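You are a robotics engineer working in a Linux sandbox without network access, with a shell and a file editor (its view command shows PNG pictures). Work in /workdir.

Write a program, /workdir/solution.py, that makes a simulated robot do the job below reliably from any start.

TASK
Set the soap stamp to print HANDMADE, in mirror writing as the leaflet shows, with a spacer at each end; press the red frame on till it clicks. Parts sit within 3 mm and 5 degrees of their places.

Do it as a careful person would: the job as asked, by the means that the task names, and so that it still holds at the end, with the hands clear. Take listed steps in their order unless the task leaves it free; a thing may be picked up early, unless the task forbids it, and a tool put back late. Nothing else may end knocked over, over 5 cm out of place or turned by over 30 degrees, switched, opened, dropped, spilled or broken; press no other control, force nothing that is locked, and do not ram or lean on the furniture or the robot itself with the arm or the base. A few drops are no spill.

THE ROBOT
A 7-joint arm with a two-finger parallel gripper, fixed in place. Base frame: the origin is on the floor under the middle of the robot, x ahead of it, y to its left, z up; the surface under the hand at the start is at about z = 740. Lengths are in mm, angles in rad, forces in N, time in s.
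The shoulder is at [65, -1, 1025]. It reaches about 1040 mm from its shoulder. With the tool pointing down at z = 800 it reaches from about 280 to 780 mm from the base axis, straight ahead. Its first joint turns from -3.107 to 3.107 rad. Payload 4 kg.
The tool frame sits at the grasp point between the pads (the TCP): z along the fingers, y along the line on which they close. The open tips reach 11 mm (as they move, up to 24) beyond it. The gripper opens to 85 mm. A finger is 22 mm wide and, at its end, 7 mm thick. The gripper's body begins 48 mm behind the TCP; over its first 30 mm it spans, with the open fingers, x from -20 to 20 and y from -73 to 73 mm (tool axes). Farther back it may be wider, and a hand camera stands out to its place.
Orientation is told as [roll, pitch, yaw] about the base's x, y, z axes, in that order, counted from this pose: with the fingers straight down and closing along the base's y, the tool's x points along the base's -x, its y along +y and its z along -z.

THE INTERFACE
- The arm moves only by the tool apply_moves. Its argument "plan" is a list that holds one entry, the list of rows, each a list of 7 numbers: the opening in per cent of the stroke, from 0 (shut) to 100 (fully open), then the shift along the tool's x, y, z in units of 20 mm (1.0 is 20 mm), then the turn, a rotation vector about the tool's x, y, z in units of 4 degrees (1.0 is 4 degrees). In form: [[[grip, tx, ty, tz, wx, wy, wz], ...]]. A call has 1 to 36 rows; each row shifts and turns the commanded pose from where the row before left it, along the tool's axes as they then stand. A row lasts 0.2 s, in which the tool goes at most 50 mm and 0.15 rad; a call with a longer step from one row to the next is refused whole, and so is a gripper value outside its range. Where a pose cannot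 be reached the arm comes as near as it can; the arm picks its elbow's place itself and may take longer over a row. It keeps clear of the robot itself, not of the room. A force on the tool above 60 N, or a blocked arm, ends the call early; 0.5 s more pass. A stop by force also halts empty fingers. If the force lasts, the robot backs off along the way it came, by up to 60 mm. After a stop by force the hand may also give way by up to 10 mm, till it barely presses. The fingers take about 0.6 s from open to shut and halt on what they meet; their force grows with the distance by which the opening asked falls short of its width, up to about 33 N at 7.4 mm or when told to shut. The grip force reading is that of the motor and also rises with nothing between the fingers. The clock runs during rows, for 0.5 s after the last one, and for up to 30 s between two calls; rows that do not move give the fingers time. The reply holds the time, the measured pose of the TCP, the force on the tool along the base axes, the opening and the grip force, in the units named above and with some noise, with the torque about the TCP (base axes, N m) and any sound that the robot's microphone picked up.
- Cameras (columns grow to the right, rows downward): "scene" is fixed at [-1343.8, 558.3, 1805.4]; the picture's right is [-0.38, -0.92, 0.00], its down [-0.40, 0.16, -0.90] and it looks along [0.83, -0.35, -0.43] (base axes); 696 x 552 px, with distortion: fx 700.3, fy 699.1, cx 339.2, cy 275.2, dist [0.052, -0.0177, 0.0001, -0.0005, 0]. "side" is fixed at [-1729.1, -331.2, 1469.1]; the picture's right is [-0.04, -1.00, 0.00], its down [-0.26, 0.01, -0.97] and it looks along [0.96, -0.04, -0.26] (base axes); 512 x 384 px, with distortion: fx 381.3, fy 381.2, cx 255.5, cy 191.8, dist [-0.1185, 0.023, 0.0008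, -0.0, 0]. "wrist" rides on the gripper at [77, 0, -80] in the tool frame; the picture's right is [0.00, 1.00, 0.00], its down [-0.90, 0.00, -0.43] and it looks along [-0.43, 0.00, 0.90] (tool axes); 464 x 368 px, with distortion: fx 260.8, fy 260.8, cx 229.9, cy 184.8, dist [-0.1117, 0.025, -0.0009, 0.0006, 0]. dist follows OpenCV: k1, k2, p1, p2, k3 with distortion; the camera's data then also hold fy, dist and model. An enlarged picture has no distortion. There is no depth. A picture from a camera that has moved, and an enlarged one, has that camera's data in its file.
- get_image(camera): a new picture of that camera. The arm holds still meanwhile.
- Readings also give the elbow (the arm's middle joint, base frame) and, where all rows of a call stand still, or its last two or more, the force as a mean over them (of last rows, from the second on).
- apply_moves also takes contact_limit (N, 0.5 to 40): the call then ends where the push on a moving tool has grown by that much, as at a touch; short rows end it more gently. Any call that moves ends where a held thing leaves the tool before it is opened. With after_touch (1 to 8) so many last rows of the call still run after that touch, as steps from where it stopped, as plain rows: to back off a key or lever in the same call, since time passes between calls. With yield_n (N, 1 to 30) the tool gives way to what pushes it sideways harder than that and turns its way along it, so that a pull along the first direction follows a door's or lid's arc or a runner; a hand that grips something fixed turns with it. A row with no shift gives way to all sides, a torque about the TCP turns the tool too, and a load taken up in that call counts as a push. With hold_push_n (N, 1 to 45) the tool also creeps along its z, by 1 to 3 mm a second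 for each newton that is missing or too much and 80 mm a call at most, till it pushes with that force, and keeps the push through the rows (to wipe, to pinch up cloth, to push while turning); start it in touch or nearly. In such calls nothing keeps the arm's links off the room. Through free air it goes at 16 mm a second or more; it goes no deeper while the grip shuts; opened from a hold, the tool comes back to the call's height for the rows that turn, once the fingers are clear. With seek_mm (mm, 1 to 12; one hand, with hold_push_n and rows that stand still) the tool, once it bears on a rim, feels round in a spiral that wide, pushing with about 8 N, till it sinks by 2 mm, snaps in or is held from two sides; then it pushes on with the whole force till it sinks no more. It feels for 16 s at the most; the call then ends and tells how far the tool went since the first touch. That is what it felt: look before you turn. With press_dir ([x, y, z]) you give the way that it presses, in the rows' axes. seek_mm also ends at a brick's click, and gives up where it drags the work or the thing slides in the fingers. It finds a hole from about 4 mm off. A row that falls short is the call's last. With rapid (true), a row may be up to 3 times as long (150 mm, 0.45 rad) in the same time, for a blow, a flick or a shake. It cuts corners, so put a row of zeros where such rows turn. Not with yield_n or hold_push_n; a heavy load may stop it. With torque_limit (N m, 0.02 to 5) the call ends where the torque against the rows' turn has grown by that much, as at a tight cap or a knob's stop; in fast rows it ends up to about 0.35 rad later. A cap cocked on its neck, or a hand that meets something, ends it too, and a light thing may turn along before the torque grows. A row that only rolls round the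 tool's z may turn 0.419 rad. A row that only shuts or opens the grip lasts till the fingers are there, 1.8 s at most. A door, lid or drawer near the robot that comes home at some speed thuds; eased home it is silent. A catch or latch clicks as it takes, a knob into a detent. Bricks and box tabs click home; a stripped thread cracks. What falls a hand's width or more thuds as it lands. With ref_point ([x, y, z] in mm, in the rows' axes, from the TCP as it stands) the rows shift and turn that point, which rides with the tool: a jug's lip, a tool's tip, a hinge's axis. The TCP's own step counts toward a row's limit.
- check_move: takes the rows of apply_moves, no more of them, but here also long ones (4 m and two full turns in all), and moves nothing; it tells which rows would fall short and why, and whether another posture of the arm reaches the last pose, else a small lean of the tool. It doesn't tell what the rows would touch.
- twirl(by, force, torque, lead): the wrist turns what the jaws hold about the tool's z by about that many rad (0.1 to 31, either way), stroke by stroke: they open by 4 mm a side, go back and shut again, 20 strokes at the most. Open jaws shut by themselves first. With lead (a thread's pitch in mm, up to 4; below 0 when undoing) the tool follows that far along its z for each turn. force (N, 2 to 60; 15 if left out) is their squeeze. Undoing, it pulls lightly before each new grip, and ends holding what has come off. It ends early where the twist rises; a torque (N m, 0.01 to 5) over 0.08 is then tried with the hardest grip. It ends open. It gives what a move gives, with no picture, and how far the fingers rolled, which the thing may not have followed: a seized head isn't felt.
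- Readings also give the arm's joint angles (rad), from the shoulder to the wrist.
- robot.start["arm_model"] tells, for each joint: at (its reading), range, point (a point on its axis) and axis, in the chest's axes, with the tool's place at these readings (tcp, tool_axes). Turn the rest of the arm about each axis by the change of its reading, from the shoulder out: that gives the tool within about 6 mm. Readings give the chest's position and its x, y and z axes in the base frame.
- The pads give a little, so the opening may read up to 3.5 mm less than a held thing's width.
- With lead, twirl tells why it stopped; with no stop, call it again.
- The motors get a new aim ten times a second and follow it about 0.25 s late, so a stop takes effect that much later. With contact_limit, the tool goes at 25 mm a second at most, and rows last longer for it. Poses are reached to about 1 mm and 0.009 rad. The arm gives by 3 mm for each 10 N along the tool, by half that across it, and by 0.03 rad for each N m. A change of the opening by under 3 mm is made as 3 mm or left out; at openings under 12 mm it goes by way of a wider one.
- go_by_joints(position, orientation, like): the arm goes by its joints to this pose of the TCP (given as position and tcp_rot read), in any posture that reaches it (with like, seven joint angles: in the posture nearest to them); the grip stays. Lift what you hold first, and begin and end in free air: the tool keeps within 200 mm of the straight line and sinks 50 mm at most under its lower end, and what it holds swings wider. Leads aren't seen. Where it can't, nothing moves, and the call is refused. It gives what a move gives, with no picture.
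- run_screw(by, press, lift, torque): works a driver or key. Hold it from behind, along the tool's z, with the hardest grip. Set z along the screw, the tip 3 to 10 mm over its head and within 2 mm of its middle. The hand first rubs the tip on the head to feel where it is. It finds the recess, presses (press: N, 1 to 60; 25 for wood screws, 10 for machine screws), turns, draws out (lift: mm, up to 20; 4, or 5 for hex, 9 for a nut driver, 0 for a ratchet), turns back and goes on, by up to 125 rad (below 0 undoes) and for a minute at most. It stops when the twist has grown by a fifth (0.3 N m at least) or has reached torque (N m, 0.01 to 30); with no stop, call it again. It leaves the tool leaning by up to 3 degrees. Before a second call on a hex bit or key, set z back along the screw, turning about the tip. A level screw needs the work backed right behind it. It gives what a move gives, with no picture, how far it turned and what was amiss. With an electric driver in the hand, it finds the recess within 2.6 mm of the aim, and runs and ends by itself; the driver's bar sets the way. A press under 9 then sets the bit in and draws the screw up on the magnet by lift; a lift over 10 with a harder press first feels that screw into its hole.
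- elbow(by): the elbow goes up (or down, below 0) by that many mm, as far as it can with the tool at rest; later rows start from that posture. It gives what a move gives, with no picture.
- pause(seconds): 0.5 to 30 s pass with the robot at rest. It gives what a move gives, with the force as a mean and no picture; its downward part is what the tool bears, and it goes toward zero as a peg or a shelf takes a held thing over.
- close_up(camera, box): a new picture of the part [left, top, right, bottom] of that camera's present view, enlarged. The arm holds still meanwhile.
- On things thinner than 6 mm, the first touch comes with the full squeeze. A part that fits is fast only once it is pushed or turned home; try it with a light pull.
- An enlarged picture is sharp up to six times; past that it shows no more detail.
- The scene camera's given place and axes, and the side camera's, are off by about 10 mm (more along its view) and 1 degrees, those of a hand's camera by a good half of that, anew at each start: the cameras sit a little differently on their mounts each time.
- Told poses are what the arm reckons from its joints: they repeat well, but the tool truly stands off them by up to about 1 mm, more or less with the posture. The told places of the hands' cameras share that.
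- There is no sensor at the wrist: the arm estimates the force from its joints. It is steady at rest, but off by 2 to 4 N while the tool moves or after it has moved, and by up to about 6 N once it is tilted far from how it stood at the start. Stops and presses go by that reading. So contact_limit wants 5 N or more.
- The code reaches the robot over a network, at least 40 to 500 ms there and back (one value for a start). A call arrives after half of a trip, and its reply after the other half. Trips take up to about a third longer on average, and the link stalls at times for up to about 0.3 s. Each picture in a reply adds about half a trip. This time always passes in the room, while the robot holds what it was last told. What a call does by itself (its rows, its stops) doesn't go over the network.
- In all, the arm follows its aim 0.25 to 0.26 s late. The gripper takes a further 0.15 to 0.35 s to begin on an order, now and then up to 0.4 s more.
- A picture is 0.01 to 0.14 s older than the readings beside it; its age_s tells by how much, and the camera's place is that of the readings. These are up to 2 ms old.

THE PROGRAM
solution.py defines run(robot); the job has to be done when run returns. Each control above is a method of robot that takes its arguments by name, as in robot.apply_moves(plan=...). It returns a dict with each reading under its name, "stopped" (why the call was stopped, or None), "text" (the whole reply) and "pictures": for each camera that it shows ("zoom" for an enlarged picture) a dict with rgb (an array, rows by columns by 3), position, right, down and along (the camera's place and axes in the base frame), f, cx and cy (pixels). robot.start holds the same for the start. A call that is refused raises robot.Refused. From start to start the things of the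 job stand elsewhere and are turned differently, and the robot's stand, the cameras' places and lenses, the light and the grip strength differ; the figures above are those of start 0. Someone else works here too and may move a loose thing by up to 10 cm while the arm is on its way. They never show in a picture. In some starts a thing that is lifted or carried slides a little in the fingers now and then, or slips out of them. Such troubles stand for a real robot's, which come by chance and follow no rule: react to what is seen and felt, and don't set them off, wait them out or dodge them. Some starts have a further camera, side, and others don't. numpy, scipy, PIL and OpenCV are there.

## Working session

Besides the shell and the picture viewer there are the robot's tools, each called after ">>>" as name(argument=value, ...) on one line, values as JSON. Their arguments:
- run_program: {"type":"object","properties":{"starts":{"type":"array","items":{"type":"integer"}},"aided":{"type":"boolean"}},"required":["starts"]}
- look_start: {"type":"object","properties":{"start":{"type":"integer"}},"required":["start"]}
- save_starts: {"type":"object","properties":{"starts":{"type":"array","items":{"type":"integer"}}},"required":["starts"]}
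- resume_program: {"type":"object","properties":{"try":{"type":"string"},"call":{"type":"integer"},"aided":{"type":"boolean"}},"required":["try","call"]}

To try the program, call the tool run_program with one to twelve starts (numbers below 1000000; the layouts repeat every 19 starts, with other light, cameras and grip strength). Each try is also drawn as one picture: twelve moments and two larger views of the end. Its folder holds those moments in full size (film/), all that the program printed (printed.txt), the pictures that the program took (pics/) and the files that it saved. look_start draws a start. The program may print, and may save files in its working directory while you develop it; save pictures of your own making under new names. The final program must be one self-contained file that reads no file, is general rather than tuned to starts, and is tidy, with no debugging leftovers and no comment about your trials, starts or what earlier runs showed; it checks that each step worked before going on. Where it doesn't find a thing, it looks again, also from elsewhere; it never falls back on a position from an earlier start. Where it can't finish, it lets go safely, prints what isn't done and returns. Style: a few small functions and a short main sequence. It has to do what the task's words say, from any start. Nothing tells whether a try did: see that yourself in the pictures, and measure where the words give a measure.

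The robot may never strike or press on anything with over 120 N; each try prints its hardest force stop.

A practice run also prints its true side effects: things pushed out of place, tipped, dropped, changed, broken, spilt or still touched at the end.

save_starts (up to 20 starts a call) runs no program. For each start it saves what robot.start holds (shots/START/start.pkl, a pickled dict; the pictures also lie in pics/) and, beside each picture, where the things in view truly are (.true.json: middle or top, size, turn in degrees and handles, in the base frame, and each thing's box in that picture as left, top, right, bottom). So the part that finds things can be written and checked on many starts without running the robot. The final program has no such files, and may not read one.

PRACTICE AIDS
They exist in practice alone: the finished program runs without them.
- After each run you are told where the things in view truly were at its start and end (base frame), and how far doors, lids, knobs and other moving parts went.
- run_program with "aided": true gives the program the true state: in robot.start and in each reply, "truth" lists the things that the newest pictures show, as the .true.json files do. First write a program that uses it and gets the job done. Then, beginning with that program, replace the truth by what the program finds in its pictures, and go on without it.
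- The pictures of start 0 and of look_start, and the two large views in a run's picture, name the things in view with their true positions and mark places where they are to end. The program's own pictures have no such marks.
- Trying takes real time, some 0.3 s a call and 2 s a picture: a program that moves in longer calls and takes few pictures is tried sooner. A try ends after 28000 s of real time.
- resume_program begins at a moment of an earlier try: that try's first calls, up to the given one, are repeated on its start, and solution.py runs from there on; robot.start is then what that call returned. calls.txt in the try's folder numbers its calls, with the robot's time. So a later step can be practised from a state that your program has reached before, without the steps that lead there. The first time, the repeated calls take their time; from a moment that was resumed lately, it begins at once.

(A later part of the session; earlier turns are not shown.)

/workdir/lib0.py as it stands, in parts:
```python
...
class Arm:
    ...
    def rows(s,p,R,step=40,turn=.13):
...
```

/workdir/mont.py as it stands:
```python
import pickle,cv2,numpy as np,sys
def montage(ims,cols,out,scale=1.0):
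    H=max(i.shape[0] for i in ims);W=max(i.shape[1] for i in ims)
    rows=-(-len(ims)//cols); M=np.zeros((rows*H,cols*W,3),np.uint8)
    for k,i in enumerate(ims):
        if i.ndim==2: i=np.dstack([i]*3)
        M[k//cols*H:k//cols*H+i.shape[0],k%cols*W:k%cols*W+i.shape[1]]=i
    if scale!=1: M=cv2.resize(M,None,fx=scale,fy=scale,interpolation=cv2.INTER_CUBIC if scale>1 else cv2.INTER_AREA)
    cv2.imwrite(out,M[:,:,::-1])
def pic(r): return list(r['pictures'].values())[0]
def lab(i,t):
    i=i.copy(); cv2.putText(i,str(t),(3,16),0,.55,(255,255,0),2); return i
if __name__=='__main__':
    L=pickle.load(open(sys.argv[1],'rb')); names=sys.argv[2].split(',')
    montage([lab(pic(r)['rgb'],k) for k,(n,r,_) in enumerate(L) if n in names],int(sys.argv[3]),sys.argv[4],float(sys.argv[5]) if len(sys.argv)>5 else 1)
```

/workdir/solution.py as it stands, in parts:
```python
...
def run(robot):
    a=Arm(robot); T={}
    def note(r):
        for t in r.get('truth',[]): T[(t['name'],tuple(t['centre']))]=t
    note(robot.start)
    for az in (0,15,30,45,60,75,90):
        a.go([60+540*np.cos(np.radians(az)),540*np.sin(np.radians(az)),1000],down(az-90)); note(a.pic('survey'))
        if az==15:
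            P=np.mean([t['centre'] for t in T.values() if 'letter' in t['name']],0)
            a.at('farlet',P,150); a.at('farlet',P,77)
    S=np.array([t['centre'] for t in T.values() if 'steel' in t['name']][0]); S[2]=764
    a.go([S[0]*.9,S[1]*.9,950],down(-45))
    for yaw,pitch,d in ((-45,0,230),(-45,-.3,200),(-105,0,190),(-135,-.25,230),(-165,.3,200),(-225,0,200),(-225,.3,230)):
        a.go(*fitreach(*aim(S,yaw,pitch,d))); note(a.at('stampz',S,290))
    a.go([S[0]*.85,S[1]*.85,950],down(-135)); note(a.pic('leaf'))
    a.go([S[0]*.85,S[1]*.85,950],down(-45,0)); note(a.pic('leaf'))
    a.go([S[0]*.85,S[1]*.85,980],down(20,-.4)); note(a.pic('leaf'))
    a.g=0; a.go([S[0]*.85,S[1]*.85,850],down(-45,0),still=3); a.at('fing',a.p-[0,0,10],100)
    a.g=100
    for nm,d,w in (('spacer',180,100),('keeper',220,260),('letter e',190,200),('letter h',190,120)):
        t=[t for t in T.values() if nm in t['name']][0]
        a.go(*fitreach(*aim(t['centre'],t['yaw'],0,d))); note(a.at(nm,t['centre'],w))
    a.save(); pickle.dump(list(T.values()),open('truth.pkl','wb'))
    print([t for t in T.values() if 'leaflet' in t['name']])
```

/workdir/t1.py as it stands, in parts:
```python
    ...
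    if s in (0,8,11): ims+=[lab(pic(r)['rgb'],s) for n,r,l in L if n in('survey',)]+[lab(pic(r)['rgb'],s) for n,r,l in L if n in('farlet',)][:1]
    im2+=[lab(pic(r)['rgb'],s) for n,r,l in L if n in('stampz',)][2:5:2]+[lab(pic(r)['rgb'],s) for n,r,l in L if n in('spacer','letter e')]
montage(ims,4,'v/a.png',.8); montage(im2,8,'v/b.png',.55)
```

View /workdir/v/a.png

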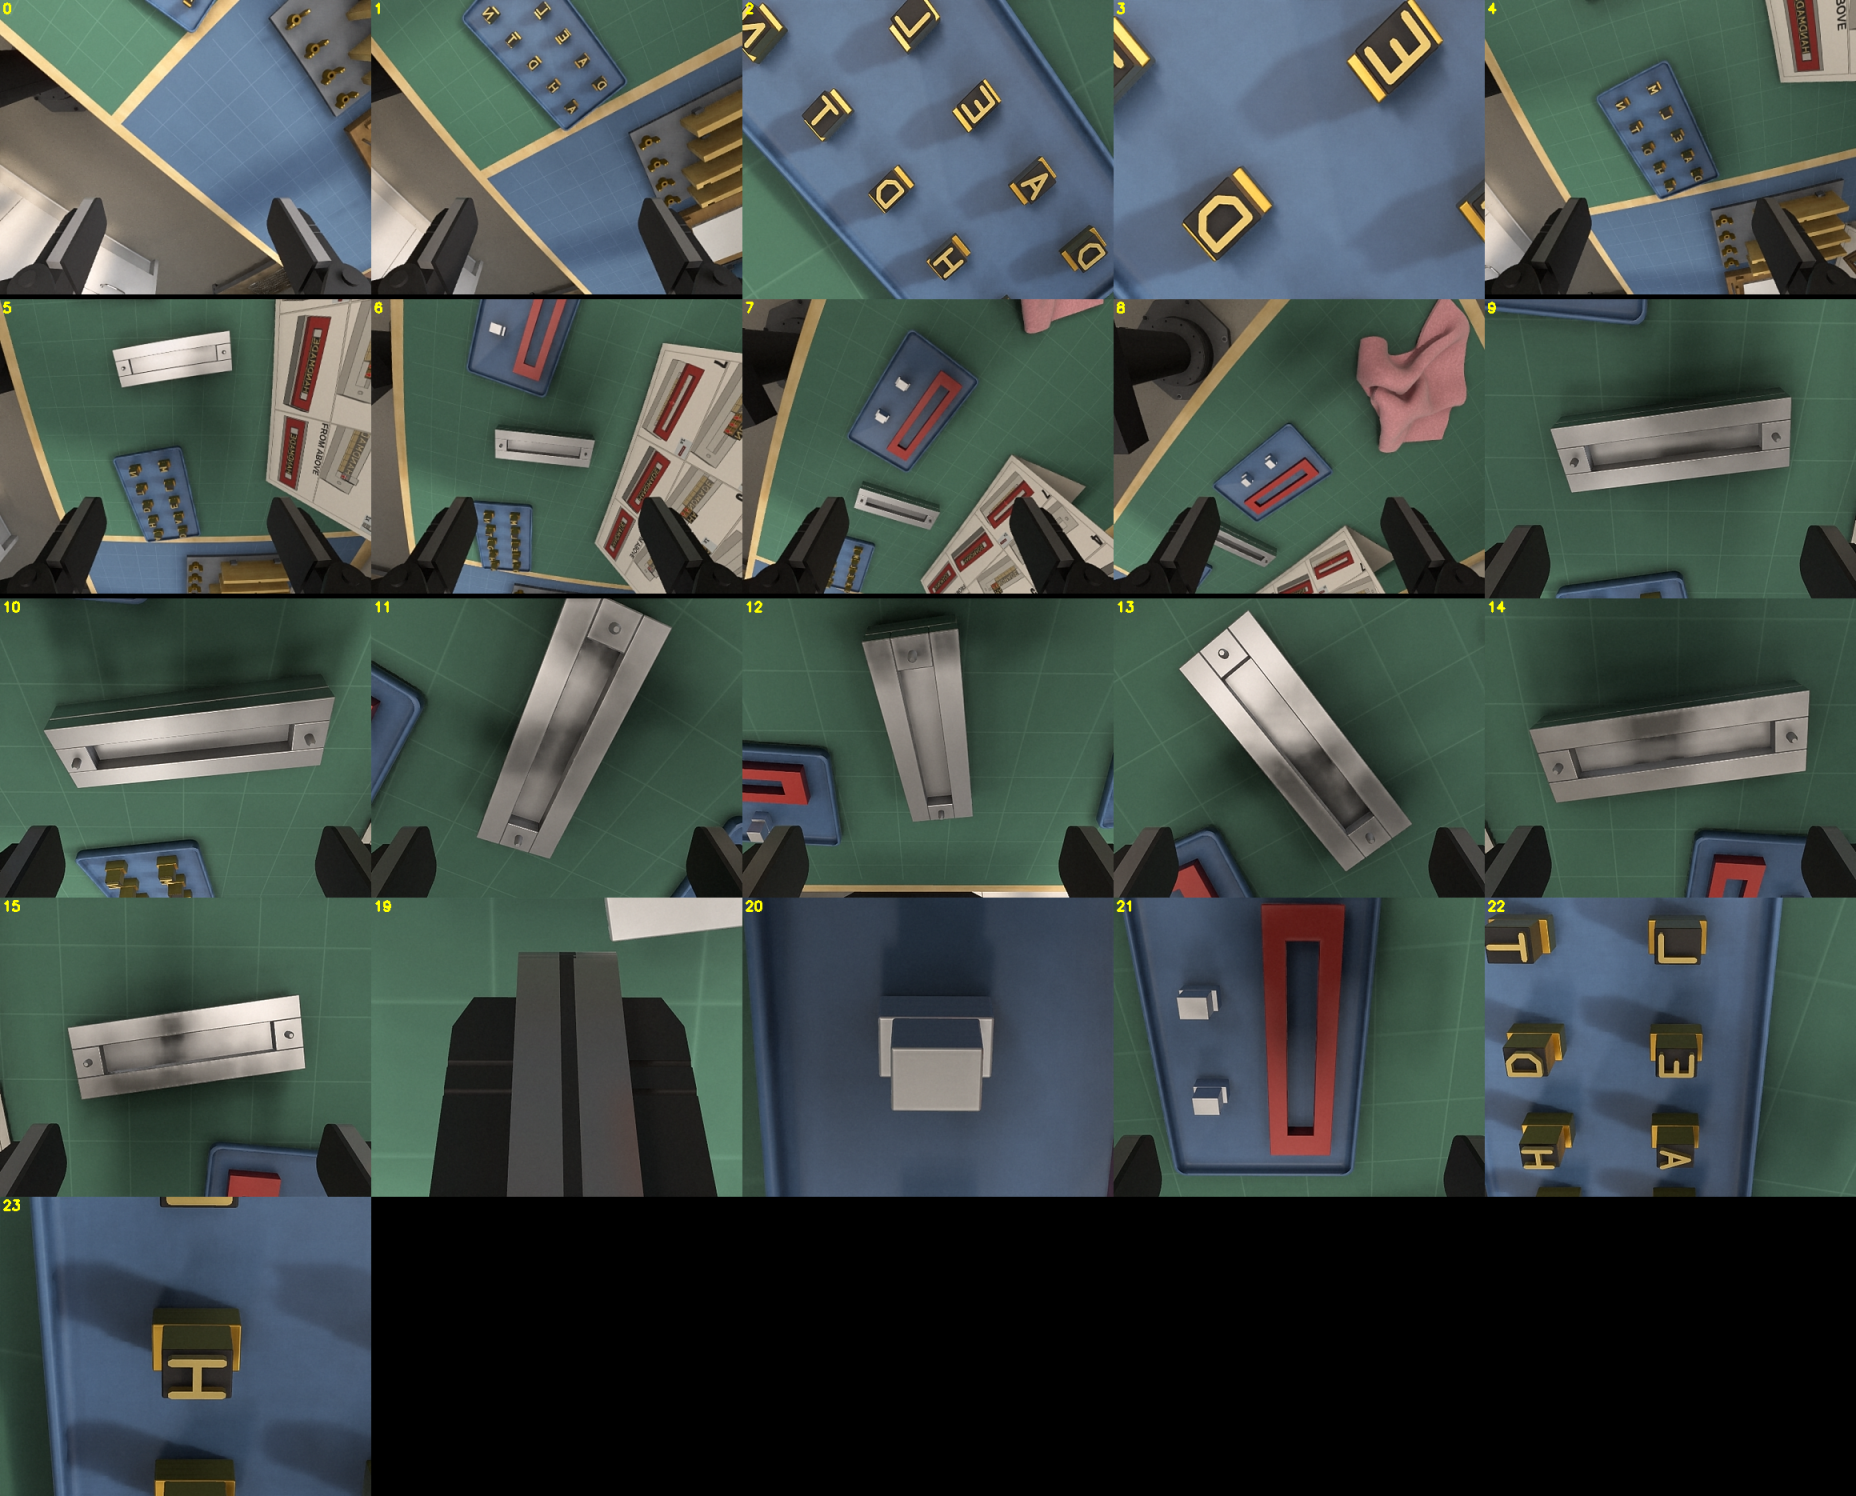

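View /workdir/start0/pics/000_scene.png

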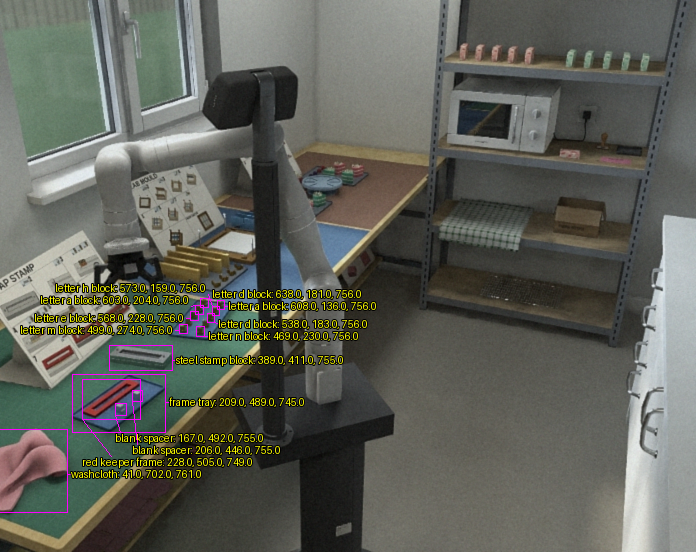

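```bash
cd /workdir && python3 mont.py runs/004_start1/log.pkl w,z 5 v/a.png 0.8; python3 - <<'E'
import pickle
L=pickle.load(open('runs/004_start1/log.pkl','rb'))
print(L[5][2]['text']); print(L[5][1]['text'][:600]); print({k:v for k,v in list(L[5][1]['pictures'].values())[0].items() if k!='rgb'})
E
```

```text
time: 22.7
position: [491.9, 318.6, 825.4]
tcp_rot: [-0.003, 0.004, -0.983]
wrist_force: [0.7, -0.1, 1.0]
wrist_torque: [-0.16, -0.01, 0.01]
width: 15.0
gripper_force: 31.6
joint angles: [0.382, 0.815, -0.443, 1.463, 0.387, 0.955, 1.23]
elbow: [345.2, 108.0, 1315.0]
joints allow a turn about the tool's z of: [5.236, -2.269]
chest position: [-0.0, -0.1, 1024.8]
chest axes: [[1.0, 0.0, 0.0], [0.0, 1.0, 0.0], [0.0, 0.0, 1.0]]
taken
{'position': array([449.5, 383. , 906. ]), 'right': array([ 0.832 ,  0.5547, -0.0037]), 'down': array([ 0.503 , -0.7515,  0.4269]), 'along': array([ 0.234 , -0.357 , -0.9043]), 'f': 260.8, 'cx': 229.9, 'cy': 184.8, 'fy': 260.8, 'dist': array([-0.1117,  0.025 , -0.0009,  0.0006,  0.    ]), 'model': 'radial', 'age_s': 0.019}
```

View /workdir/v/a.png

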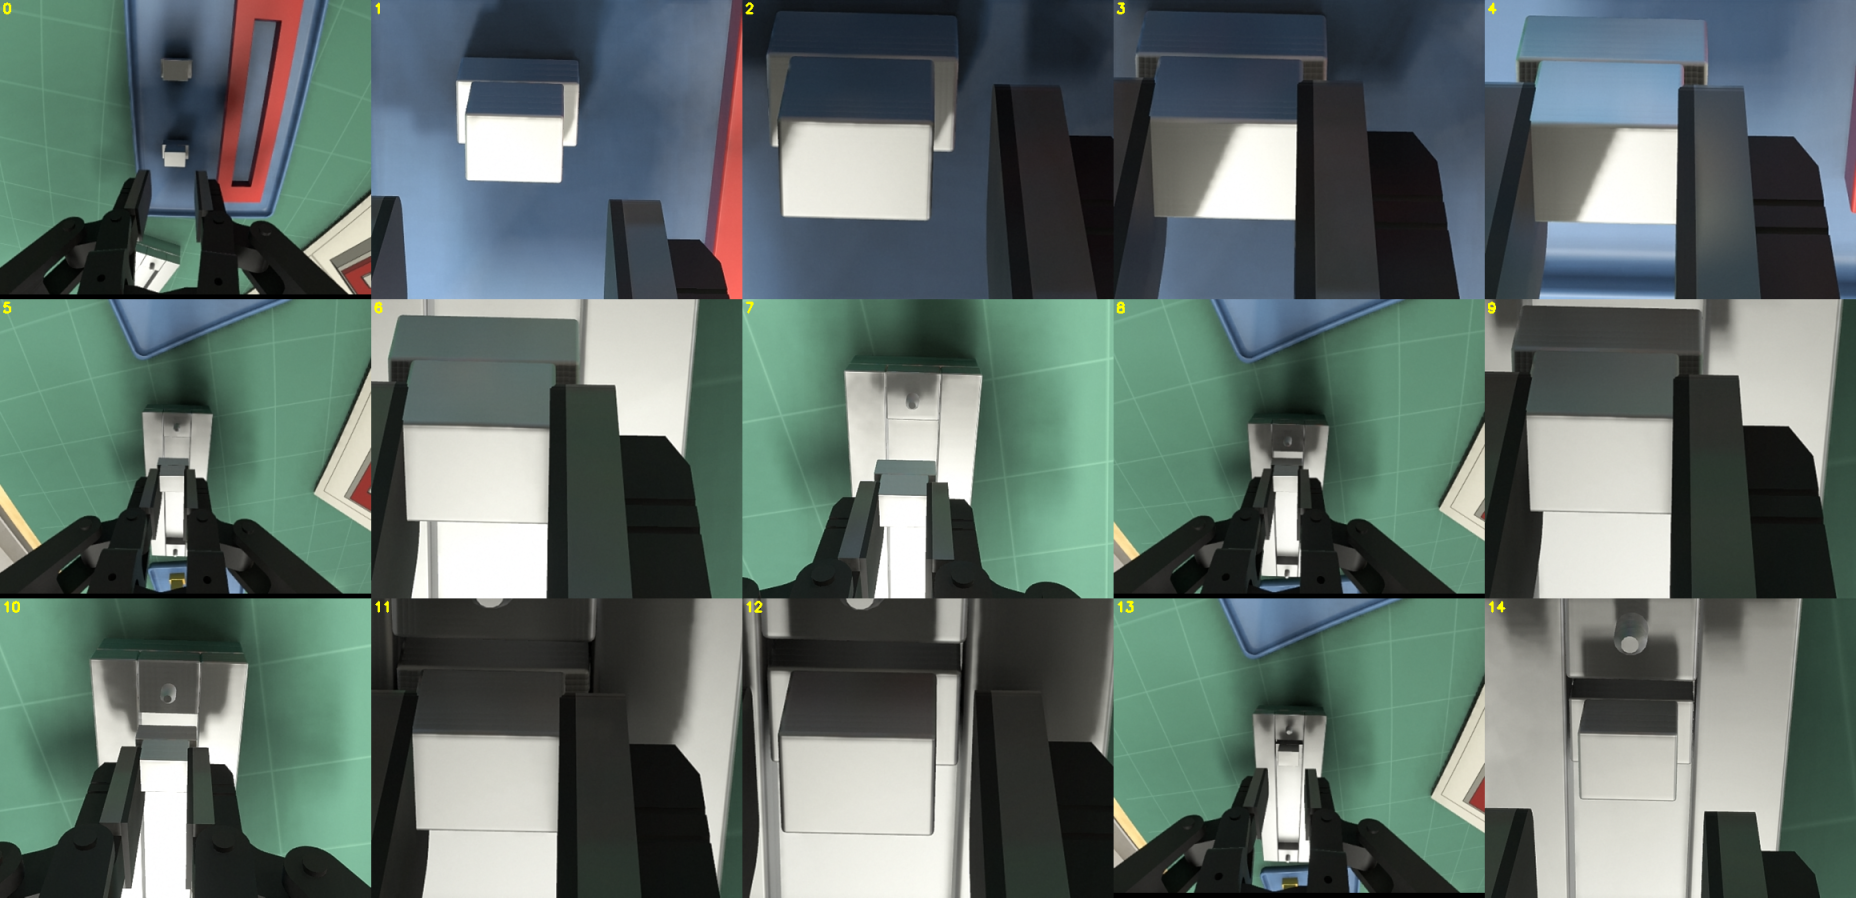

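```bash
cd /workdir && python3 - <<'E'
import pickle,numpy as np,cv2
from mont import *
np.set_printoptions(precision=2,suppress=True,linewidth=200)
for s in (0,5,11):
    S=pickle.load(open(f'shots/{s}/start.pkl','rb'))
    print(S['position'],S['tcp_rot'],S['chest position'],S['joint angles'])
    if s!=11: print(S['arm_model'])
ims=[]
for s in (0,2,3,4,5,6,7,8,9,10,11,12):
    L=pickle.load(open(f'runs/005_start{s}/log.pkl','rb'))
    H=np.zeros((300,300))
    out=[]
    for n,r,l in L:
        if n!='survey': continue
        f=np.log(cv2.GaussianBlur(pic(r)['rgb'].astype(np.float32),(0,0),1)+8)
        u=f[...,0]-f[...,1]; v=f[...,2]-f[...,1]
        H+=np.histogram2d(-v.ravel(),u.ravel(),300,[[-1.2,1.2],[-1.2,1.2]])[0]
        g=(u<-.15)&(v<0)
        out.append((np.median(u[g]),np.median(v[g])))
    print(s,np.array(out).T.ravel())
    im=cv2.applyColorMap(np.clip(np.log1p(H)*30,0,255).astype(np.uint8),cv2.COLORMAP_JET)[...,::-1].copy()
    for k in range(-2,3):
        c=int(150+k*.5*125); im[c]=255 if k==0 else 128; im[:,c]=255 if k==0 else 128
    ims.append(lab(im,s))
montage(ims,4,'v/a.png',1.3)
E
```

```text
[149.4, 434.8, 1058.6] [0.002, 0.0, 0.0] [0.0, -0.1, 1024.9] [1.306, 0.328, -0.084, 1.422, 0.028, 1.393, 1.752]
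{'at': [1.30568, 0.3276, -0.08465, 1.42175, 0.02705, 1.39242, 1.75161], 'range': [[-3.05433, 3.05433], [-2.19911, 2.19911], [-3.05433, 3.05433], [0.03491, 2.53073], [-3.05433, 3.05433], [-2.04204, 2.04204], [-3.05433, 3.05433]], 'point': [[60.0, 0.0, -128.4], [65.2, -1.4, 0.0], [89.1, 62.2, 199.2], [100.5, 128.7, 398.6], [131.0, 331.7, 362.0], [149.6, 434.4, 343.3], [149.3, 434.6, 175.8]], 'axis': [[0.0, 0.0, 1.0], [-0.9651, 0.2621, 0.0], [-0.0843, -0.3105, -0.9468], [-0.9826, 0.1839, 0.0272], [-0.1764, -0.9684, 0.1764], [-0.9838, 0.1793, 0.0005], [0.0003, -0.0012, 1.0]], 'slides': [False, False, False, False, False, False, False], 'tcp': [149.3, 434.8, 33.8], 'tool_axes': [[-1.0, -0.0006, 0.0003], [-0.0006, 1.0, 0.0012], [-0.0003, 0.0012, -1.0]]}
[459.5, 27.7, 1072.8] [0.0, -0.002, 0.0] [-0.1, 0.0, 1025.0] [-0.78, 0.705, -1.628, 1.499, 0.709, 1.662, 2.354]
{'at': [-0.78034, 0.70546, -1.62787, 1.49854, 0.70913, 1.66173, 2.35462], 'range': [[-3.05433, 3.05433], [-2.19911, 2.19911], [-3.05433, 3.05433], [0.03491, 2.53073], [-3.05433, 3.05433], [-2.04204, 2.04204], [-3.05433, 3.05433]], 'point': [[60.0, 0.0, -128.4], [56.2, -3.8, 0.0], [148.7, -104.3, 160.2], [241.9, -197.1, 324.5], [384.7, -47.0, 347.7], [459.1, 27.8, 357.5], [459.3, 27.9, 190.0]], 'axis': [[0.0, 0.0, 1.0], [0.7035, 0.7107, 0.0], [-0.4608, 0.4561, -0.7613], [-0.5803, 0.4943, 0.6473], [-0.7031, -0.7052, -0.0918], [-0.7081, 0.7061, -0.0016], [-0.0018, 0.0004, 1.0]], 'slides': [False, False, False, False, False, False, False], 'tcp': [459.5, 27.8, 48.0], 'tool_axes': [[-1.0, 0.0002, -0.0018], [0.0002, 1.0, -0.0004], [0.0018, -0.0004, -1.0]]}
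[459.9, 6.9, 1084.3] [0.0, -0.002, -0.002] [0.0, 0.2, 1024.9] [-0.834, 0.668, -1.599, 1.468, 0.672, 1.667, 2.447]
0 [-0.34 -0.34 -0.33 -0.33 -0.33 -0.33 -0.33 -0.19 -0.19 -0.18 -0.18 -0.19 -0.19 -0.19]
2 [-0.35 -0.37 -0.36 -0.36 -0.36 -0.36 -0.38 -0.12 -0.12 -0.13 -0.13 -0.13 -0.11 -0.11]
3 [-0.31 -0.32 -0.34 -0.35 -0.36 -0.36 -0.36 -0.2  -0.19 -0.14 -0.14 -0.13 -0.13 -0.13]
4 [-0.43 -0.42 -0.42 -0.42 -0.41 -0.41 -0.41 -0.11 -0.11 -0.11 -0.11 -0.12 -0.12 -0.12]
5 [-0.38 -0.38 -0.38 -0.38 -0.37 -0.36 -0.36 -0.1  -0.11 -0.13 -0.14 -0.16 -0.16 -0.17]
6 [-0.39 -0.39 -0.39 -0.39 -0.39 -0.39 -0.39 -0.16 -0.17 -0.17 -0.17 -0.17 -0.17 -0.17]
7 [-0.36 -0.36 -0.36 -0.36 -0.36 -0.36 -0.36 -0.16 -0.16 -0.16 -0.16 -0.16 -0.16 -0.16]
8 [-0.41 -0.41 -0.41 -0.41 -0.41 -0.41 -0.41 -0.14 -0.14 -0.14 -0.14 -0.14 -0.14 -0.15]
9 [-0.35 -0.34 -0.33 -0.33 -0.33 -0.33 -0.33 -0.15 -0.15 -0.14 -0.14 -0.14 -0.14 -0.14]
10 [-0.41 -0.4  -0.4  -0.4  -0.4  -0.4  -0.39 -0.11 -0.11 -0.11 -0.11 -0.11 -0.12 -0.12]
11 [-0.18 -0.2  -0.21 -0.21 -0.22 -0.22 -0.22 -0.01 -0.01 -0.01 -0.01 -0.01 -0.01 -0.02]
12 [-0.34 -0.37 -0.37 -0.37 -0.37 -0.37 -0.37 -0.2  -0.18 -0.18 -0.17 -0.17 -0.17 -0.17]
```

View /workdir/v/a.png

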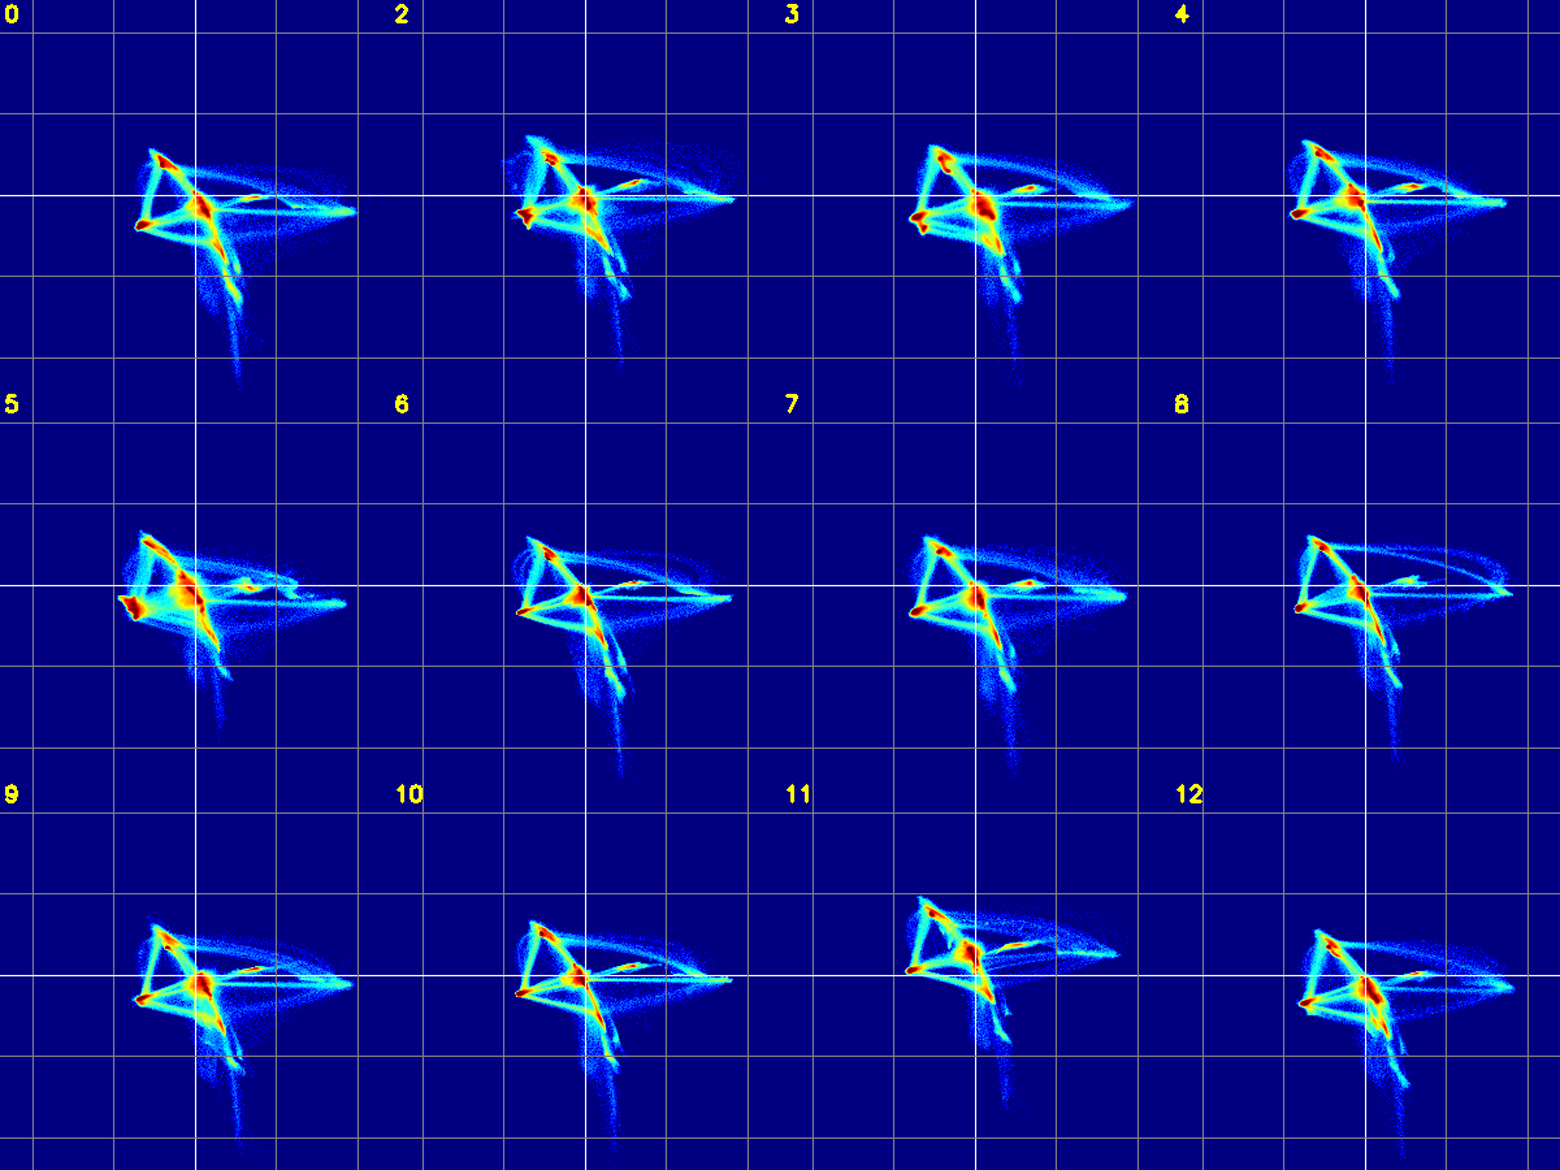

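```bash
mkdir -p /workdir/src && cd /workdir/src && cat > a_geom.py <<'E'
"""Sets the soap stamp to print HANDMADE and locks the type with the red frame.

Poses are 4x4 matrices in mm and degrees.  A part's origin is the middle of its
underside (the stamp's: of its top), x runs along the row of type and y is a letter's up.
"""
import itertools

import cv2
import numpy as np
from scipy.optimize import least_squares
from scipy.spatial.transform import Rotation


# ---------------------------------------------------------------- geometry

def shift(x=0.0, y=0.0, z=0.0):
    pose = np.eye(4)
    pose[:3, 3] = x, y, z
    return pose


def turn(x=0.0, y=0.0, z=0.0):
    pose = np.eye(4)
    pose[:3, :3] = Rotation.from_rotvec([x, y, z], degrees=True).as_matrix()
    return pose


def nudge(six):
    return shift(*six[:3]) @ turn(*six[3:])


def carry(pose, points):
    return np.asarray(points) @ pose[:3, :3].T + pose[:3, 3]


def six_of(pose):
    return np.r_[pose[:3, 3], Rotation.from_matrix(pose[:3, :3]).as_rotvec(degrees=True)]


def yaw_of(pose):
    return np.degrees(np.arctan2(pose[1, 0] - pose[0, 1], pose[0, 0] + pose[1, 1]))


def wrap(angle):
    return (angle + 180) % 360 - 180


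def apart(a, b):
    return np.linalg.norm(a[:2, 3] - b[:2, 3])


def span(reach, step):
    return np.arange(-reach, reach + step / 2, step)


inv = np.linalg.inv
FLIP = turn(y=180)  # from a part's axes to those of a tool pointing down on it


E
cat > b_shapes.py <<'E'
# ---------------------------------------------------------------- the parts

def box(length, width, bottom, top):
    return np.array([[-length / 2, -width / 2, bottom], [length / 2, width / 2, top]])


def rectangle(length, width, z):
    return np.array([[-1, -1, 0], [1, -1, 0], [1, 1, 0], [-1, 1, 0]]) * [length / 2, width / 2, 0] + [0, 0, z]


def loop(corners):
    return list(zip(corners, np.roll(corners, -1, axis=0)))


def box_edges(limits):
    low, high = (rectangle(*2 * limits[1, :2], z) for z in limits[:, 2])
    return loop(low) + loop(high) + list(zip(low, high))


def hidden(points, eye, boxes):
    """Which points one of the boxes screens from the eye."""
    inner = np.reshape(boxes, (-1, 2, 3)) + [[0.05], [-0.05]]
    t = (inner - points[:, None, None]) / (eye - points + 1e-9)[:, None, None]
    enters, leaves = t.min(2).max(2), t.max(2).min(2)
    return ((enters < leaves) & (leaves > 0)).any(1)


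class Shape:
    """A part's edges as points with tangents, its solid boxes, and the colours its edges show in."""

    def __init__(self, edges, step, boxes=(), colours=np.eye(3)):
        points, tangents = [], []
        for a, b in edges:
            length = np.linalg.norm(b - a)
            count = int(round(length / step))
            points += [a + (b - a) * (i + 0.5) / count for i in range(count)]
            tangents += [(b - a) / length] * count
        self.points, self.tangents = np.array(points), np.array(tangents)
        self.boxes, self.colours = boxes, np.float32(colours)


GLYPH_TOP = 24.4
GLYPH_STROKES = {  # centre lines in half widths and half heights, as read in print
    "H": [[(-1, -1), (-1, 1)], [(1, -1), (1, 1)], [(-1, 0), (1, 0)]],
    "A": [[(-1, -1), (0, 1), (1, -1)], [(-0.6, -0.3), (0.6, -0.3)]],
    "N": [[(-1, -1), (-1, 1), (1, -1), (1, 1)]],
    "D": [[(-1, -1), (-1, 1), (0.3, 1), (1, 0.5), (1, -0.5), (0.3, -1), (-1, -1)]],
    "M": [[(-1, -1), (-1, 1), (0, -0.35), (1, 1), (1, -1)]],
    "E": [[(1, -1), (-1, -1), (-1, 1), (1, 1)], [(-1, 0), (0.6, 0)]],
    "T": [[(-1, 1), (1, 1)], [(0, 1), (0, -1)]],
    "L": [[(-1, 1), (-1, -1), (1, -1)]],
}


def glyph_picture(letter, yaw, size, scale):
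    """The mirrored letter from above, white on black, x along the columns and y along the rows."""
    picture = np.zeros((size, size), np.uint8)
    for stroke in GLYPH_STROKES[letter]:
        line = np.multiply(stroke, (-3.8, 5.25)) @ turn(z=yaw)[:2, :2].T * scale + (size - 1) / 2
        cv2.polylines(picture, [np.int32(np.round(line * 16))], False, 255, round(1.9 * scale), shift=4)
    return picture


def glyph_edges(letter):
    contours, _ = cv2.findContours(glyph_picture(letter, 0, 801, 40), cv2.RETR_LIST, cv2.CHAIN_APPROX_NONE)
    outlines = [(cv2.approxPolyDP(c, 2, True)[:, 0] - 400) / 40 for c in contours]
    return [edge for o in outlines for edge in loop(np.c_[o, np.full(len(o), GLYPH_TOP)])]


BODY = [box(11.8, 20, 0, 10), box(11.8, 15, 10, 22)]
BODY_EDGES = box_edges(BODY[0]) + box_edges(BODY[1])
SHAPES = {letter: Shape(BODY_EDGES + glyph_edges(letter), 1.2, BODY) for letter in GLYPH_STROKES}
SHAPES["spacer"] = Shape(BODY_EDGES, 1.2, BODY)
SHAPES["stamp"] = Shape(loop(rectangle(160, 52, 0)), 4, colours=[[1, -1, 0]])
SHAPES["frame"] = Shape(box_edges(box(156, 40, 0, 9.6)) + loop(rectangle(122, 17, 9.6)), 4, [box(156, 40, 0, 9.6)])


E
cat > c_view.py <<'E'
# ---------------------------------------------------------------- pictures

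NOMINAL_MOUNT = shift(77, 0, -80) @ turn(y=-25.474) @ turn(z=90)  # the hand camera in the tool's axes


def finger_boxes(width):
    """What the gripper screens from the camera at this opening, in the tool's axes."""
    tip = 24.6 - max(0, width - 25) ** 2 / 270
    parts = [(11.5, 0, 8, tip), (11.5, 4, 19, tip - 11), (21, 6, 62, tip - 35)]
    return [[[-x, y0, -70], [x, y1, z]] for x, near, far, z in parts
            for y0, y1 in ((width / 2 + near, width / 2 + far), (-width / 2 - far, -width / 2 - near))]


class View:
    """An undistorted picture from the hand camera, with the tool's pose at that moment."""

    def __init__(self, picture, tool, width, mount):
        self.log = np.log(cv2.GaussianBlur(np.float32(picture["rgb"]), (0, 0), 0.8) + 8)
        self.f, self.centre = picture["f"], np.array([picture["cx"], picture["cy"]]) - 0.5
        self.tool, self.fingers, self.mount = tool, finger_boxes(width), mount

    @property
    def eye(self):
        return (self.tool @ self.mount)[:3, 3]

    def project(self, points):
        local = carry(inv(self.tool @ self.mount), points)
        return local[..., :2] / np.maximum(local[..., 2:], 1) * self.f + self.centre

    def scale(self, point):
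        """Pixels to the mm at this point."""
        return self.f / carry(inv(self.tool @ self.mount), point)[2]

    def shows(self, points):
        pixels = self.project(points)
        inside = ((pixels > 2) & (pixels < np.array(self.log.shape[1::-1]) - 3)).all(1)
        return inside & ~hidden(carry(inv(self.tool), points), self.mount[:3, 3], self.fingers)

    def outline(self, shape, pose):
        """The shape's visible edge points, with their pixels and the edges' normals in the picture."""
        eye = carry(inv(pose), self.eye)
        keep = self.shows(carry(pose, shape.points)) & ~hidden(shape.points, eye, shape.boxes)
        points = shape.points[keep]
        pixels = self.project(carry(pose, points))
        along = self.project(carry(pose, points + 0.1 * shape.tangents[keep])) - pixels
        return points, pixels, along[:, ::-1] * (1, -1) / (np.linalg.norm(along, axis=1)[:, None] + 1e-9)

    def plan(self, centre, reach, scale):
        """The picture redrawn from above on the level of centre, and where that is valid."""
        x, y = np.meshgrid(span(reach, 1 / scale), span(reach, 1 / scale))
        points = centre + np.dstack([x, y, 0 * x])
        return sample(self.log, self.project(points)), self.shows(points.reshape(-1, 3)).reshape(x.shape)

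    def edge_field(self, colours, blur):
        """Edge strength, saturating at 1, as a vector at twice the angle of the edge's normal."""
        image = cv2.GaussianBlur(self.log, (0, 0), blur) @ colours.T
        down, right = np.gradient(image * blur, axis=(0, 1))
        energy = (right ** 2 + down ** 2).sum(2) + 0.02 ** 2
        return np.dstack([(right ** 2 - down ** 2).sum(2) / energy, (2 * right * down).sum(2) / energy])


def sample(image, pixels, border=cv2.BORDER_REPLICATE):
    return np.atleast_3d(cv2.remap(image, np.float32(pixels), None, cv2.INTER_LINEAR, borderMode=border))


def search(view, shape, poses, offsets=((0, 0, 0),), blur=0.15):
    """The pose, shifted by one of the offsets, whose edges agree best with the picture, and that score."""
    field = np.float32(view.edge_field(shape.colours, max(0.8, blur * view.scale(poses[0][:3, 3]))))
    offsets, best = np.asarray(offsets), (poses[0], -1.0)
    for pose in poses:
        points, _, normals = view.outline(shape, pose)
        if len(points) < 15:
            continue
        seen = sample(field, view.project(carry(pose, points) + offsets[:, None]), cv2.BORDER_CONSTANT)
        wanted = np.c_[normals[:, 0] ** 2 - normals[:, 1] ** 2, 2 * normals.prod(1)]
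        scores = seen.reshape(len(offsets), -1) @ wanted.ravel() / len(points)
        if scores.max() > best[1]:
            best = shift(*offsets[scores.argmax()]) @ pose, scores.max()
    return best


def trace(view, shape, pose, reach):
    """Visible points of the shape, the strongest edge within reach of each, and the edges' normals per mm."""
    points, pixels, normals = view.outline(shape, pose)
    if not len(points):
        return points, pixels, normals
    scale = view.scale(pose[:3, 3])
    steps = span(np.ceil(reach * scale + 1), 0.5)
    lines = pixels[:, None] + normals[:, None] * steps[:, None]
    sideways = normals[:, None, ::-1] * (1, -1)
    profiles = sum(sample(view.log, lines + k * sideways) for k in (-2, 0, 2)) @ shape.colours.T
    slope = np.linalg.norm(np.gradient(profiles, axis=1), axis=2)
    peak = np.clip(slope.argmax(1), 1, len(steps) - 2)
    before, top, after = (slope[np.arange(len(peak)), peak + k] for k in (-1, 0, 1))
    found = (top > before) & (top > after)
    offset = steps[peak] + 0.25 * (before - after) / np.minimum(before - 2 * top + after, -1e-9)
    return points[found], (pixels + normals * offset[:, None])[found], normals[found] / scale


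def refine(views, shape, pose, slack, reaches=(0.6, 0.3), mount_slack=(0,) * 6):
    """Fits the pose to the edges in the views; slack says how freely each of its six values may change.

    With mount_slack the camera's mount is fitted too.  Returns the pose and the median misfit in mm.
    """
    slack, mount = np.r_[slack, mount_slack], views[0].mount
    values = np.zeros(12)

    def misfits(free):
        values[slack > 0] = free
        for view in views:
            view.mount = mount @ nudge(values[6:])
        fitted = pose @ nudge(values[:6])
        gaps = [((view.project(carry(fitted, points)) - pixels) * normals).sum(1)
                for view, (points, pixels, normals) in zip(views, traces)]
        return np.concatenate(gaps + [0.2 * free / slack[slack > 0]])

    for reach in reaches:
        traces = [trace(view, shape, pose @ nudge(values[:6]), reach) for view in views]
        free = least_squares(misfits, values[slack > 0], loss="cauchy", f_scale=reach / 3).x
        gaps = misfits(free)
    return pose @ nudge(values[:6]), np.median(abs(gaps))


E
cat > ../off.py <<'E'
import sys,pickle,time,numpy as np,cv2
from mont import *
np.set_printoptions(precision=2,suppress=True,linewidth=200)
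import glob
for f in sorted(glob.glob('/workdir/src/[a-d]_*.py')): exec(open(f).read())
def mkview(r,l,mount=None):
    p=dict(pic(r))
    if 'dist' in p:
        K=np.array([[p['f'],0,p['cx']-.5],[0,p['f'],p['cy']-.5],[0,0,1]]); p['rgb']=cv2.undistort(p['rgb'],K,np.array(p['dist']))
    A=np.array([p['right'],p['down'],p['along']]).T; u,_,v=np.linalg.svd(A); T=np.eye(4); T[:3,:3]=u@v@NOMINAL_MOUNT[:3,:3].T; T[:3,3]=l['position']
    V=View(p,T,l['width'],NOMINAL_MOUNT if mount is None else mount); V.rgb=p['rgb']; return V
def draw(v,shape,pose,z=2,im=None):
    if im is None:
        im=cv2.resize(np.uint8(np.clip(255*((np.exp(v.log)-8).clip(0)/255)**.8,0,255)),None,fx=z,fy=z,interpolation=cv2.INTER_CUBIC)
    if shape is not None:
        for q in v.outline(shape,pose)[1]: cv2.circle(im,tuple(np.int32(((q+.5)*z-.5)*16)),14,(255,0,255),-1,cv2.LINE_AA,4)
    return im
STARTS=(0,2,3,4,5,6,7,8,9,10,11,12)
def load(s): return pickle.load(open(f'/workdir/runs/005_start{s}/log.pkl','rb')),pickle.load(open(f'/workdir/runs/005_start{s}/truth.pkl','rb'))
E
cd /workdir && cat > o1.py <<'E'
from off import *
M={}
for s in STARTS:
    L,T=load(s); t=[t for t in T if 'steel' in t['name']][0]
    for col in ([[1,-1,0]],np.eye(3)):
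        Vs=[mkview(r,l) for n,r,l in L if n=='stampz']
        P=shift(*t['centre'][:2],764)@turn(z=t['yaw']); t0=time.time()
        sh=Shape(loop(rectangle(160,52,0)),4,colours=[[1,-1,0]])
        P,e=refine(Vs,sh,P,(20,20,5,0,0,10),(14,8,4,2,1),(8,8,8,2,2,2))
        if len(col)==3: sh=Shape(loop(rectangle(159.2,51.3,0)),4)
        P,e=refine(Vs,sh,P,(20,20,5,0,0,10),(.8,.6),(8,8,8,2,2,2))
        print(s,len(col),P[:3,3]-[*t['centre'][:2],764],round(yaw_of(P)-t['yaw'],2),round(e,3),six_of(inv(NOMINAL_MOUNT)@Vs[0].mount),round(time.time()-t0,1),round(np.mean([search(v,sh,[P])[1] for v in Vs]),2))
        if len(col)==1: M[s]=(Vs[0].mount,P)
pickle.dump(M,open('mounts.pkl','wb'))
l=L[0][2]; print(mkview(L[0][1],l).tool, l['tcp_rot'])
E
python3 o1.py
```

```text
0 1 [-0.3   0.67 -0.99] 0.14 0.093 [-3.33 -3.   13.51 -0.52  0.61 -0.62] 0.3 0.89
0 3 [-0.29  0.66 -1.03] 0.21 0.085 [-3.41 -3.06 13.58 -0.54  0.63 -0.68] 0.3 0.98
2 1 [ 0.44  0.09 -0.51] 0.58 0.142 [-0.68 -6.59 -2.85 -0.44  0.12 -0.11] 0.3 0.9
2 3 [ 0.47  0.14 -0.58] 0.51 0.157 [-0.74 -7.05 -2.51 -0.56  0.12 -0.02] 0.3 0.97
3 1 [ 0.37 -0.32  1.1 ] 0.52 0.183 [ 1.76 -2.34 -8.17  0.34  0.55 -0.82] 0.3 0.85
3 3 [ 0.36 -0.4   0.64] 0.17 0.147 [ 1.84 -2.64 -8.47  0.27  0.52 -0.46] 0.3 0.99
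4 1 [0.23 0.29 0.63] -0.02 0.111 [ 1.25 -2.    6.06  0.66  0.08 -0.09] 0.3 0.89
4 3 [0.27 0.25 0.51] 0.01 0.094 [ 1.28 -2.31  6.43  0.58  0.08 -0.11] 0.3 0.98
5 1 [ 1.35 -0.19  1.2 ] -1.16 0.146 [-3.49  2.78 -4.85  0.1   0.12  1.52] 0.4 0.9
5 3 [ 1.39 -0.11  1.08] -0.65 0.158 [-4.4   2.64 -4.82  0.07  0.37  1.06] 0.4 0.99
6 1 [ 0.91 -0.5  -0.85] 0.36 0.152 [-3.7   5.43  1.47 -0.06 -0.33  0.13] 0.5 0.91
6 3 [ 0.91 -0.54 -1.02] 0.51 0.141 [-4.01  5.06  1.86 -0.16 -0.24  0.01] 0.3 0.99
7 1 [-0.22 -0.38 -0.45] 0.52 0.14 [ 1.1  -1.69  1.1   0.27 -0.06 -0.19] 0.3 0.91
7 3 [-0.2  -0.34 -0.55] 0.43 0.132 [ 1.24 -1.79  1.22  0.26 -0.11 -0.13] 0.3 0.99
8 1 [-0.31  0.84  1.14] 1.22 0.157 [-6.68 -0.21  2.96  1.07  1.28 -1.14] 0.3 0.9
8 3 [-0.27  0.78  0.76] 1.26 0.133 [-6.49 -0.51  3.29  1.02  1.24 -1.2 ] 0.3 0.99
9 1 [-1.06  0.33 -0.13] 0.53 0.152 [ -3.73   1.69 -10.41   0.46  -0.39  -0.53] 0.5 0.85
9 3 [-0.84  0.79 -0.54] -0.03 0.135 [ -3.85   1.44 -11.07   0.47  -0.34   0.05] 0.5 0.98
10 1 [-1.04 -0.36 -0.73] 0.57 0.137 [-4.03  8.13 10.65 -0.11 -0.34 -0.42] 0.4 0.89
10 3 [-1.01 -0.42 -0.87] 0.49 0.138 [-4.1   7.86 10.7  -0.18 -0.31 -0.33] 0.4 0.99
11 1 [ 0.79 -0.16  0.37] 0.6 0.088 [ 4.62  0.58  3.07 -0.44  0.28  0.01] 0.3 0.9
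11 3 [ 0.77 -0.15  0.15] 0.61 0.095 [ 4.69  0.26  3.18 -0.5   0.27 -0.02] 0.3 0.99
12 1 [-0.09  1.2   0.23] 0.09 0.177 [ 1.11  6.79 -1.27  0.81  0.24  0.07] 0.4 0.89
12 3 [-0.09  1.21  0.3 ] 0.07 0.139 [ 1.35  6.42 -1.54  0.69  0.17  0.07] 0.5 0.99
[[ -0.    1.   -0.  599.9]
 [  1.    0.   -0.   -0.4]
 [ -0.   -0.   -1.  999.7]
 [  0.    0.    0.    1. ]] [-0.001, -0.004, -1.569]
```

```bash
cd /workdir && cat > o2.py <<'E'
from off import *
M=pickle.load(open('mounts.pkl','rb'))
acc={}; ims=[]
for s in STARTS:
    L,T=load(s)
    for n,r,l in L:
        if n not in('farlet','letter e','letter h'): continue
        v=mkview(r,l,M[s][0])
        for t in T:
            if 'letter' not in t['name']: continue
            c=t['name'][7].upper(); P=shift(*t['centre'][:2],744)@turn(z=t['yaw'])
            if not v.shows(carry(P,[[-9,-9,24],[9,9,24],[9,-9,24],[-9,9,24]])).all(): continue
            off=[(x,y,0) for x in span(3,.4) for y in span(3,.4)]
            Q,sc=search(v,SHAPES[c],[P@turn(z=a) for a in (-2,0,2)],off)
            Q,e=refine([v],SHAPES[c],Q,(2,2,0,0,0,3))
            d=v.eye-Q[:3,3]; ang=np.degrees(np.arctan2(np.hypot(*d[:2]),d[2]))
            x,y=np.meshgrid(span(10,.05),-span(10,.05))
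            im=sample(v.log,v.project(carry(Q,np.dstack([x,y,0*x+24.4]))))
            acc.setdefault(c,[]).append((v.scale(Q[:3,3]),ang,im,sc,e,six_of(inv(P)@Q)))
for c,a in acc.items():
    print(c,len(a),np.percentile([x[3] for x in a],[0,50]),np.median([x[4] for x in a]),np.mean([x[5] for x in a],0),np.std([x[5] for x in a],0))
    a=sorted(a,key=lambda x:-x[0])[:max(4,len(a)//2)]
    im=np.mean([x[2] for x in a],0); im=np.uint8(np.clip((np.exp(im)-8)*1.3,0,255))
    for p,q in glyph_edges(c):
        cv2.line(im,*[tuple(np.int32([200+z[0]*20,200-z[1]*20])) for z in (p,q)],(255,0,255),1)
    ims.append(im)
montage(ims,4,'v/a.png')
E
python3 o2.py
```

```text
E 29 [0.39 0.78] 0.1432392151808966 [-0.15 -0.42  0.    0.    0.   -0.07] [1.45 0.79 0.   0.   0.   0.81]
D 37 [0.47 0.76] 0.1856792945081575 [-0.52  0.12  0.    0.    0.    0.56] [1.66 1.03 0.   0.   0.   0.9 ]
A 26 [0.57 0.74] 0.19199996668076863 [-0.92  0.4   0.    0.    0.    0.77] [1.53 1.31 0.   0.   0.   1.41]
H 35 [0.69 0.8 ] 0.18065726401943688 [-0.32  0.37  0.    0.    0.    0.19] [1.44 0.86 0.   0.   0.   1.21]
T 15 [0.61 0.67] 0.13446937537169248 [-0.13 -0.4   0.    0.    0.    0.36] [1.4  0.93 0.   0.   0.   0.67]
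L 17 [0.54 0.72] 0.14709523206066405 [-0.1  -0.54  0.    0.    0.    0.37] [1.62 0.73 0.   0.   0.   0.8 ]
N 3 [0.66 0.69] 0.15507093744983044 [-0.67 -1.3   0.    0.    0.    0.89] [1.87 1.26 0.   0.   0.   1.29]
```

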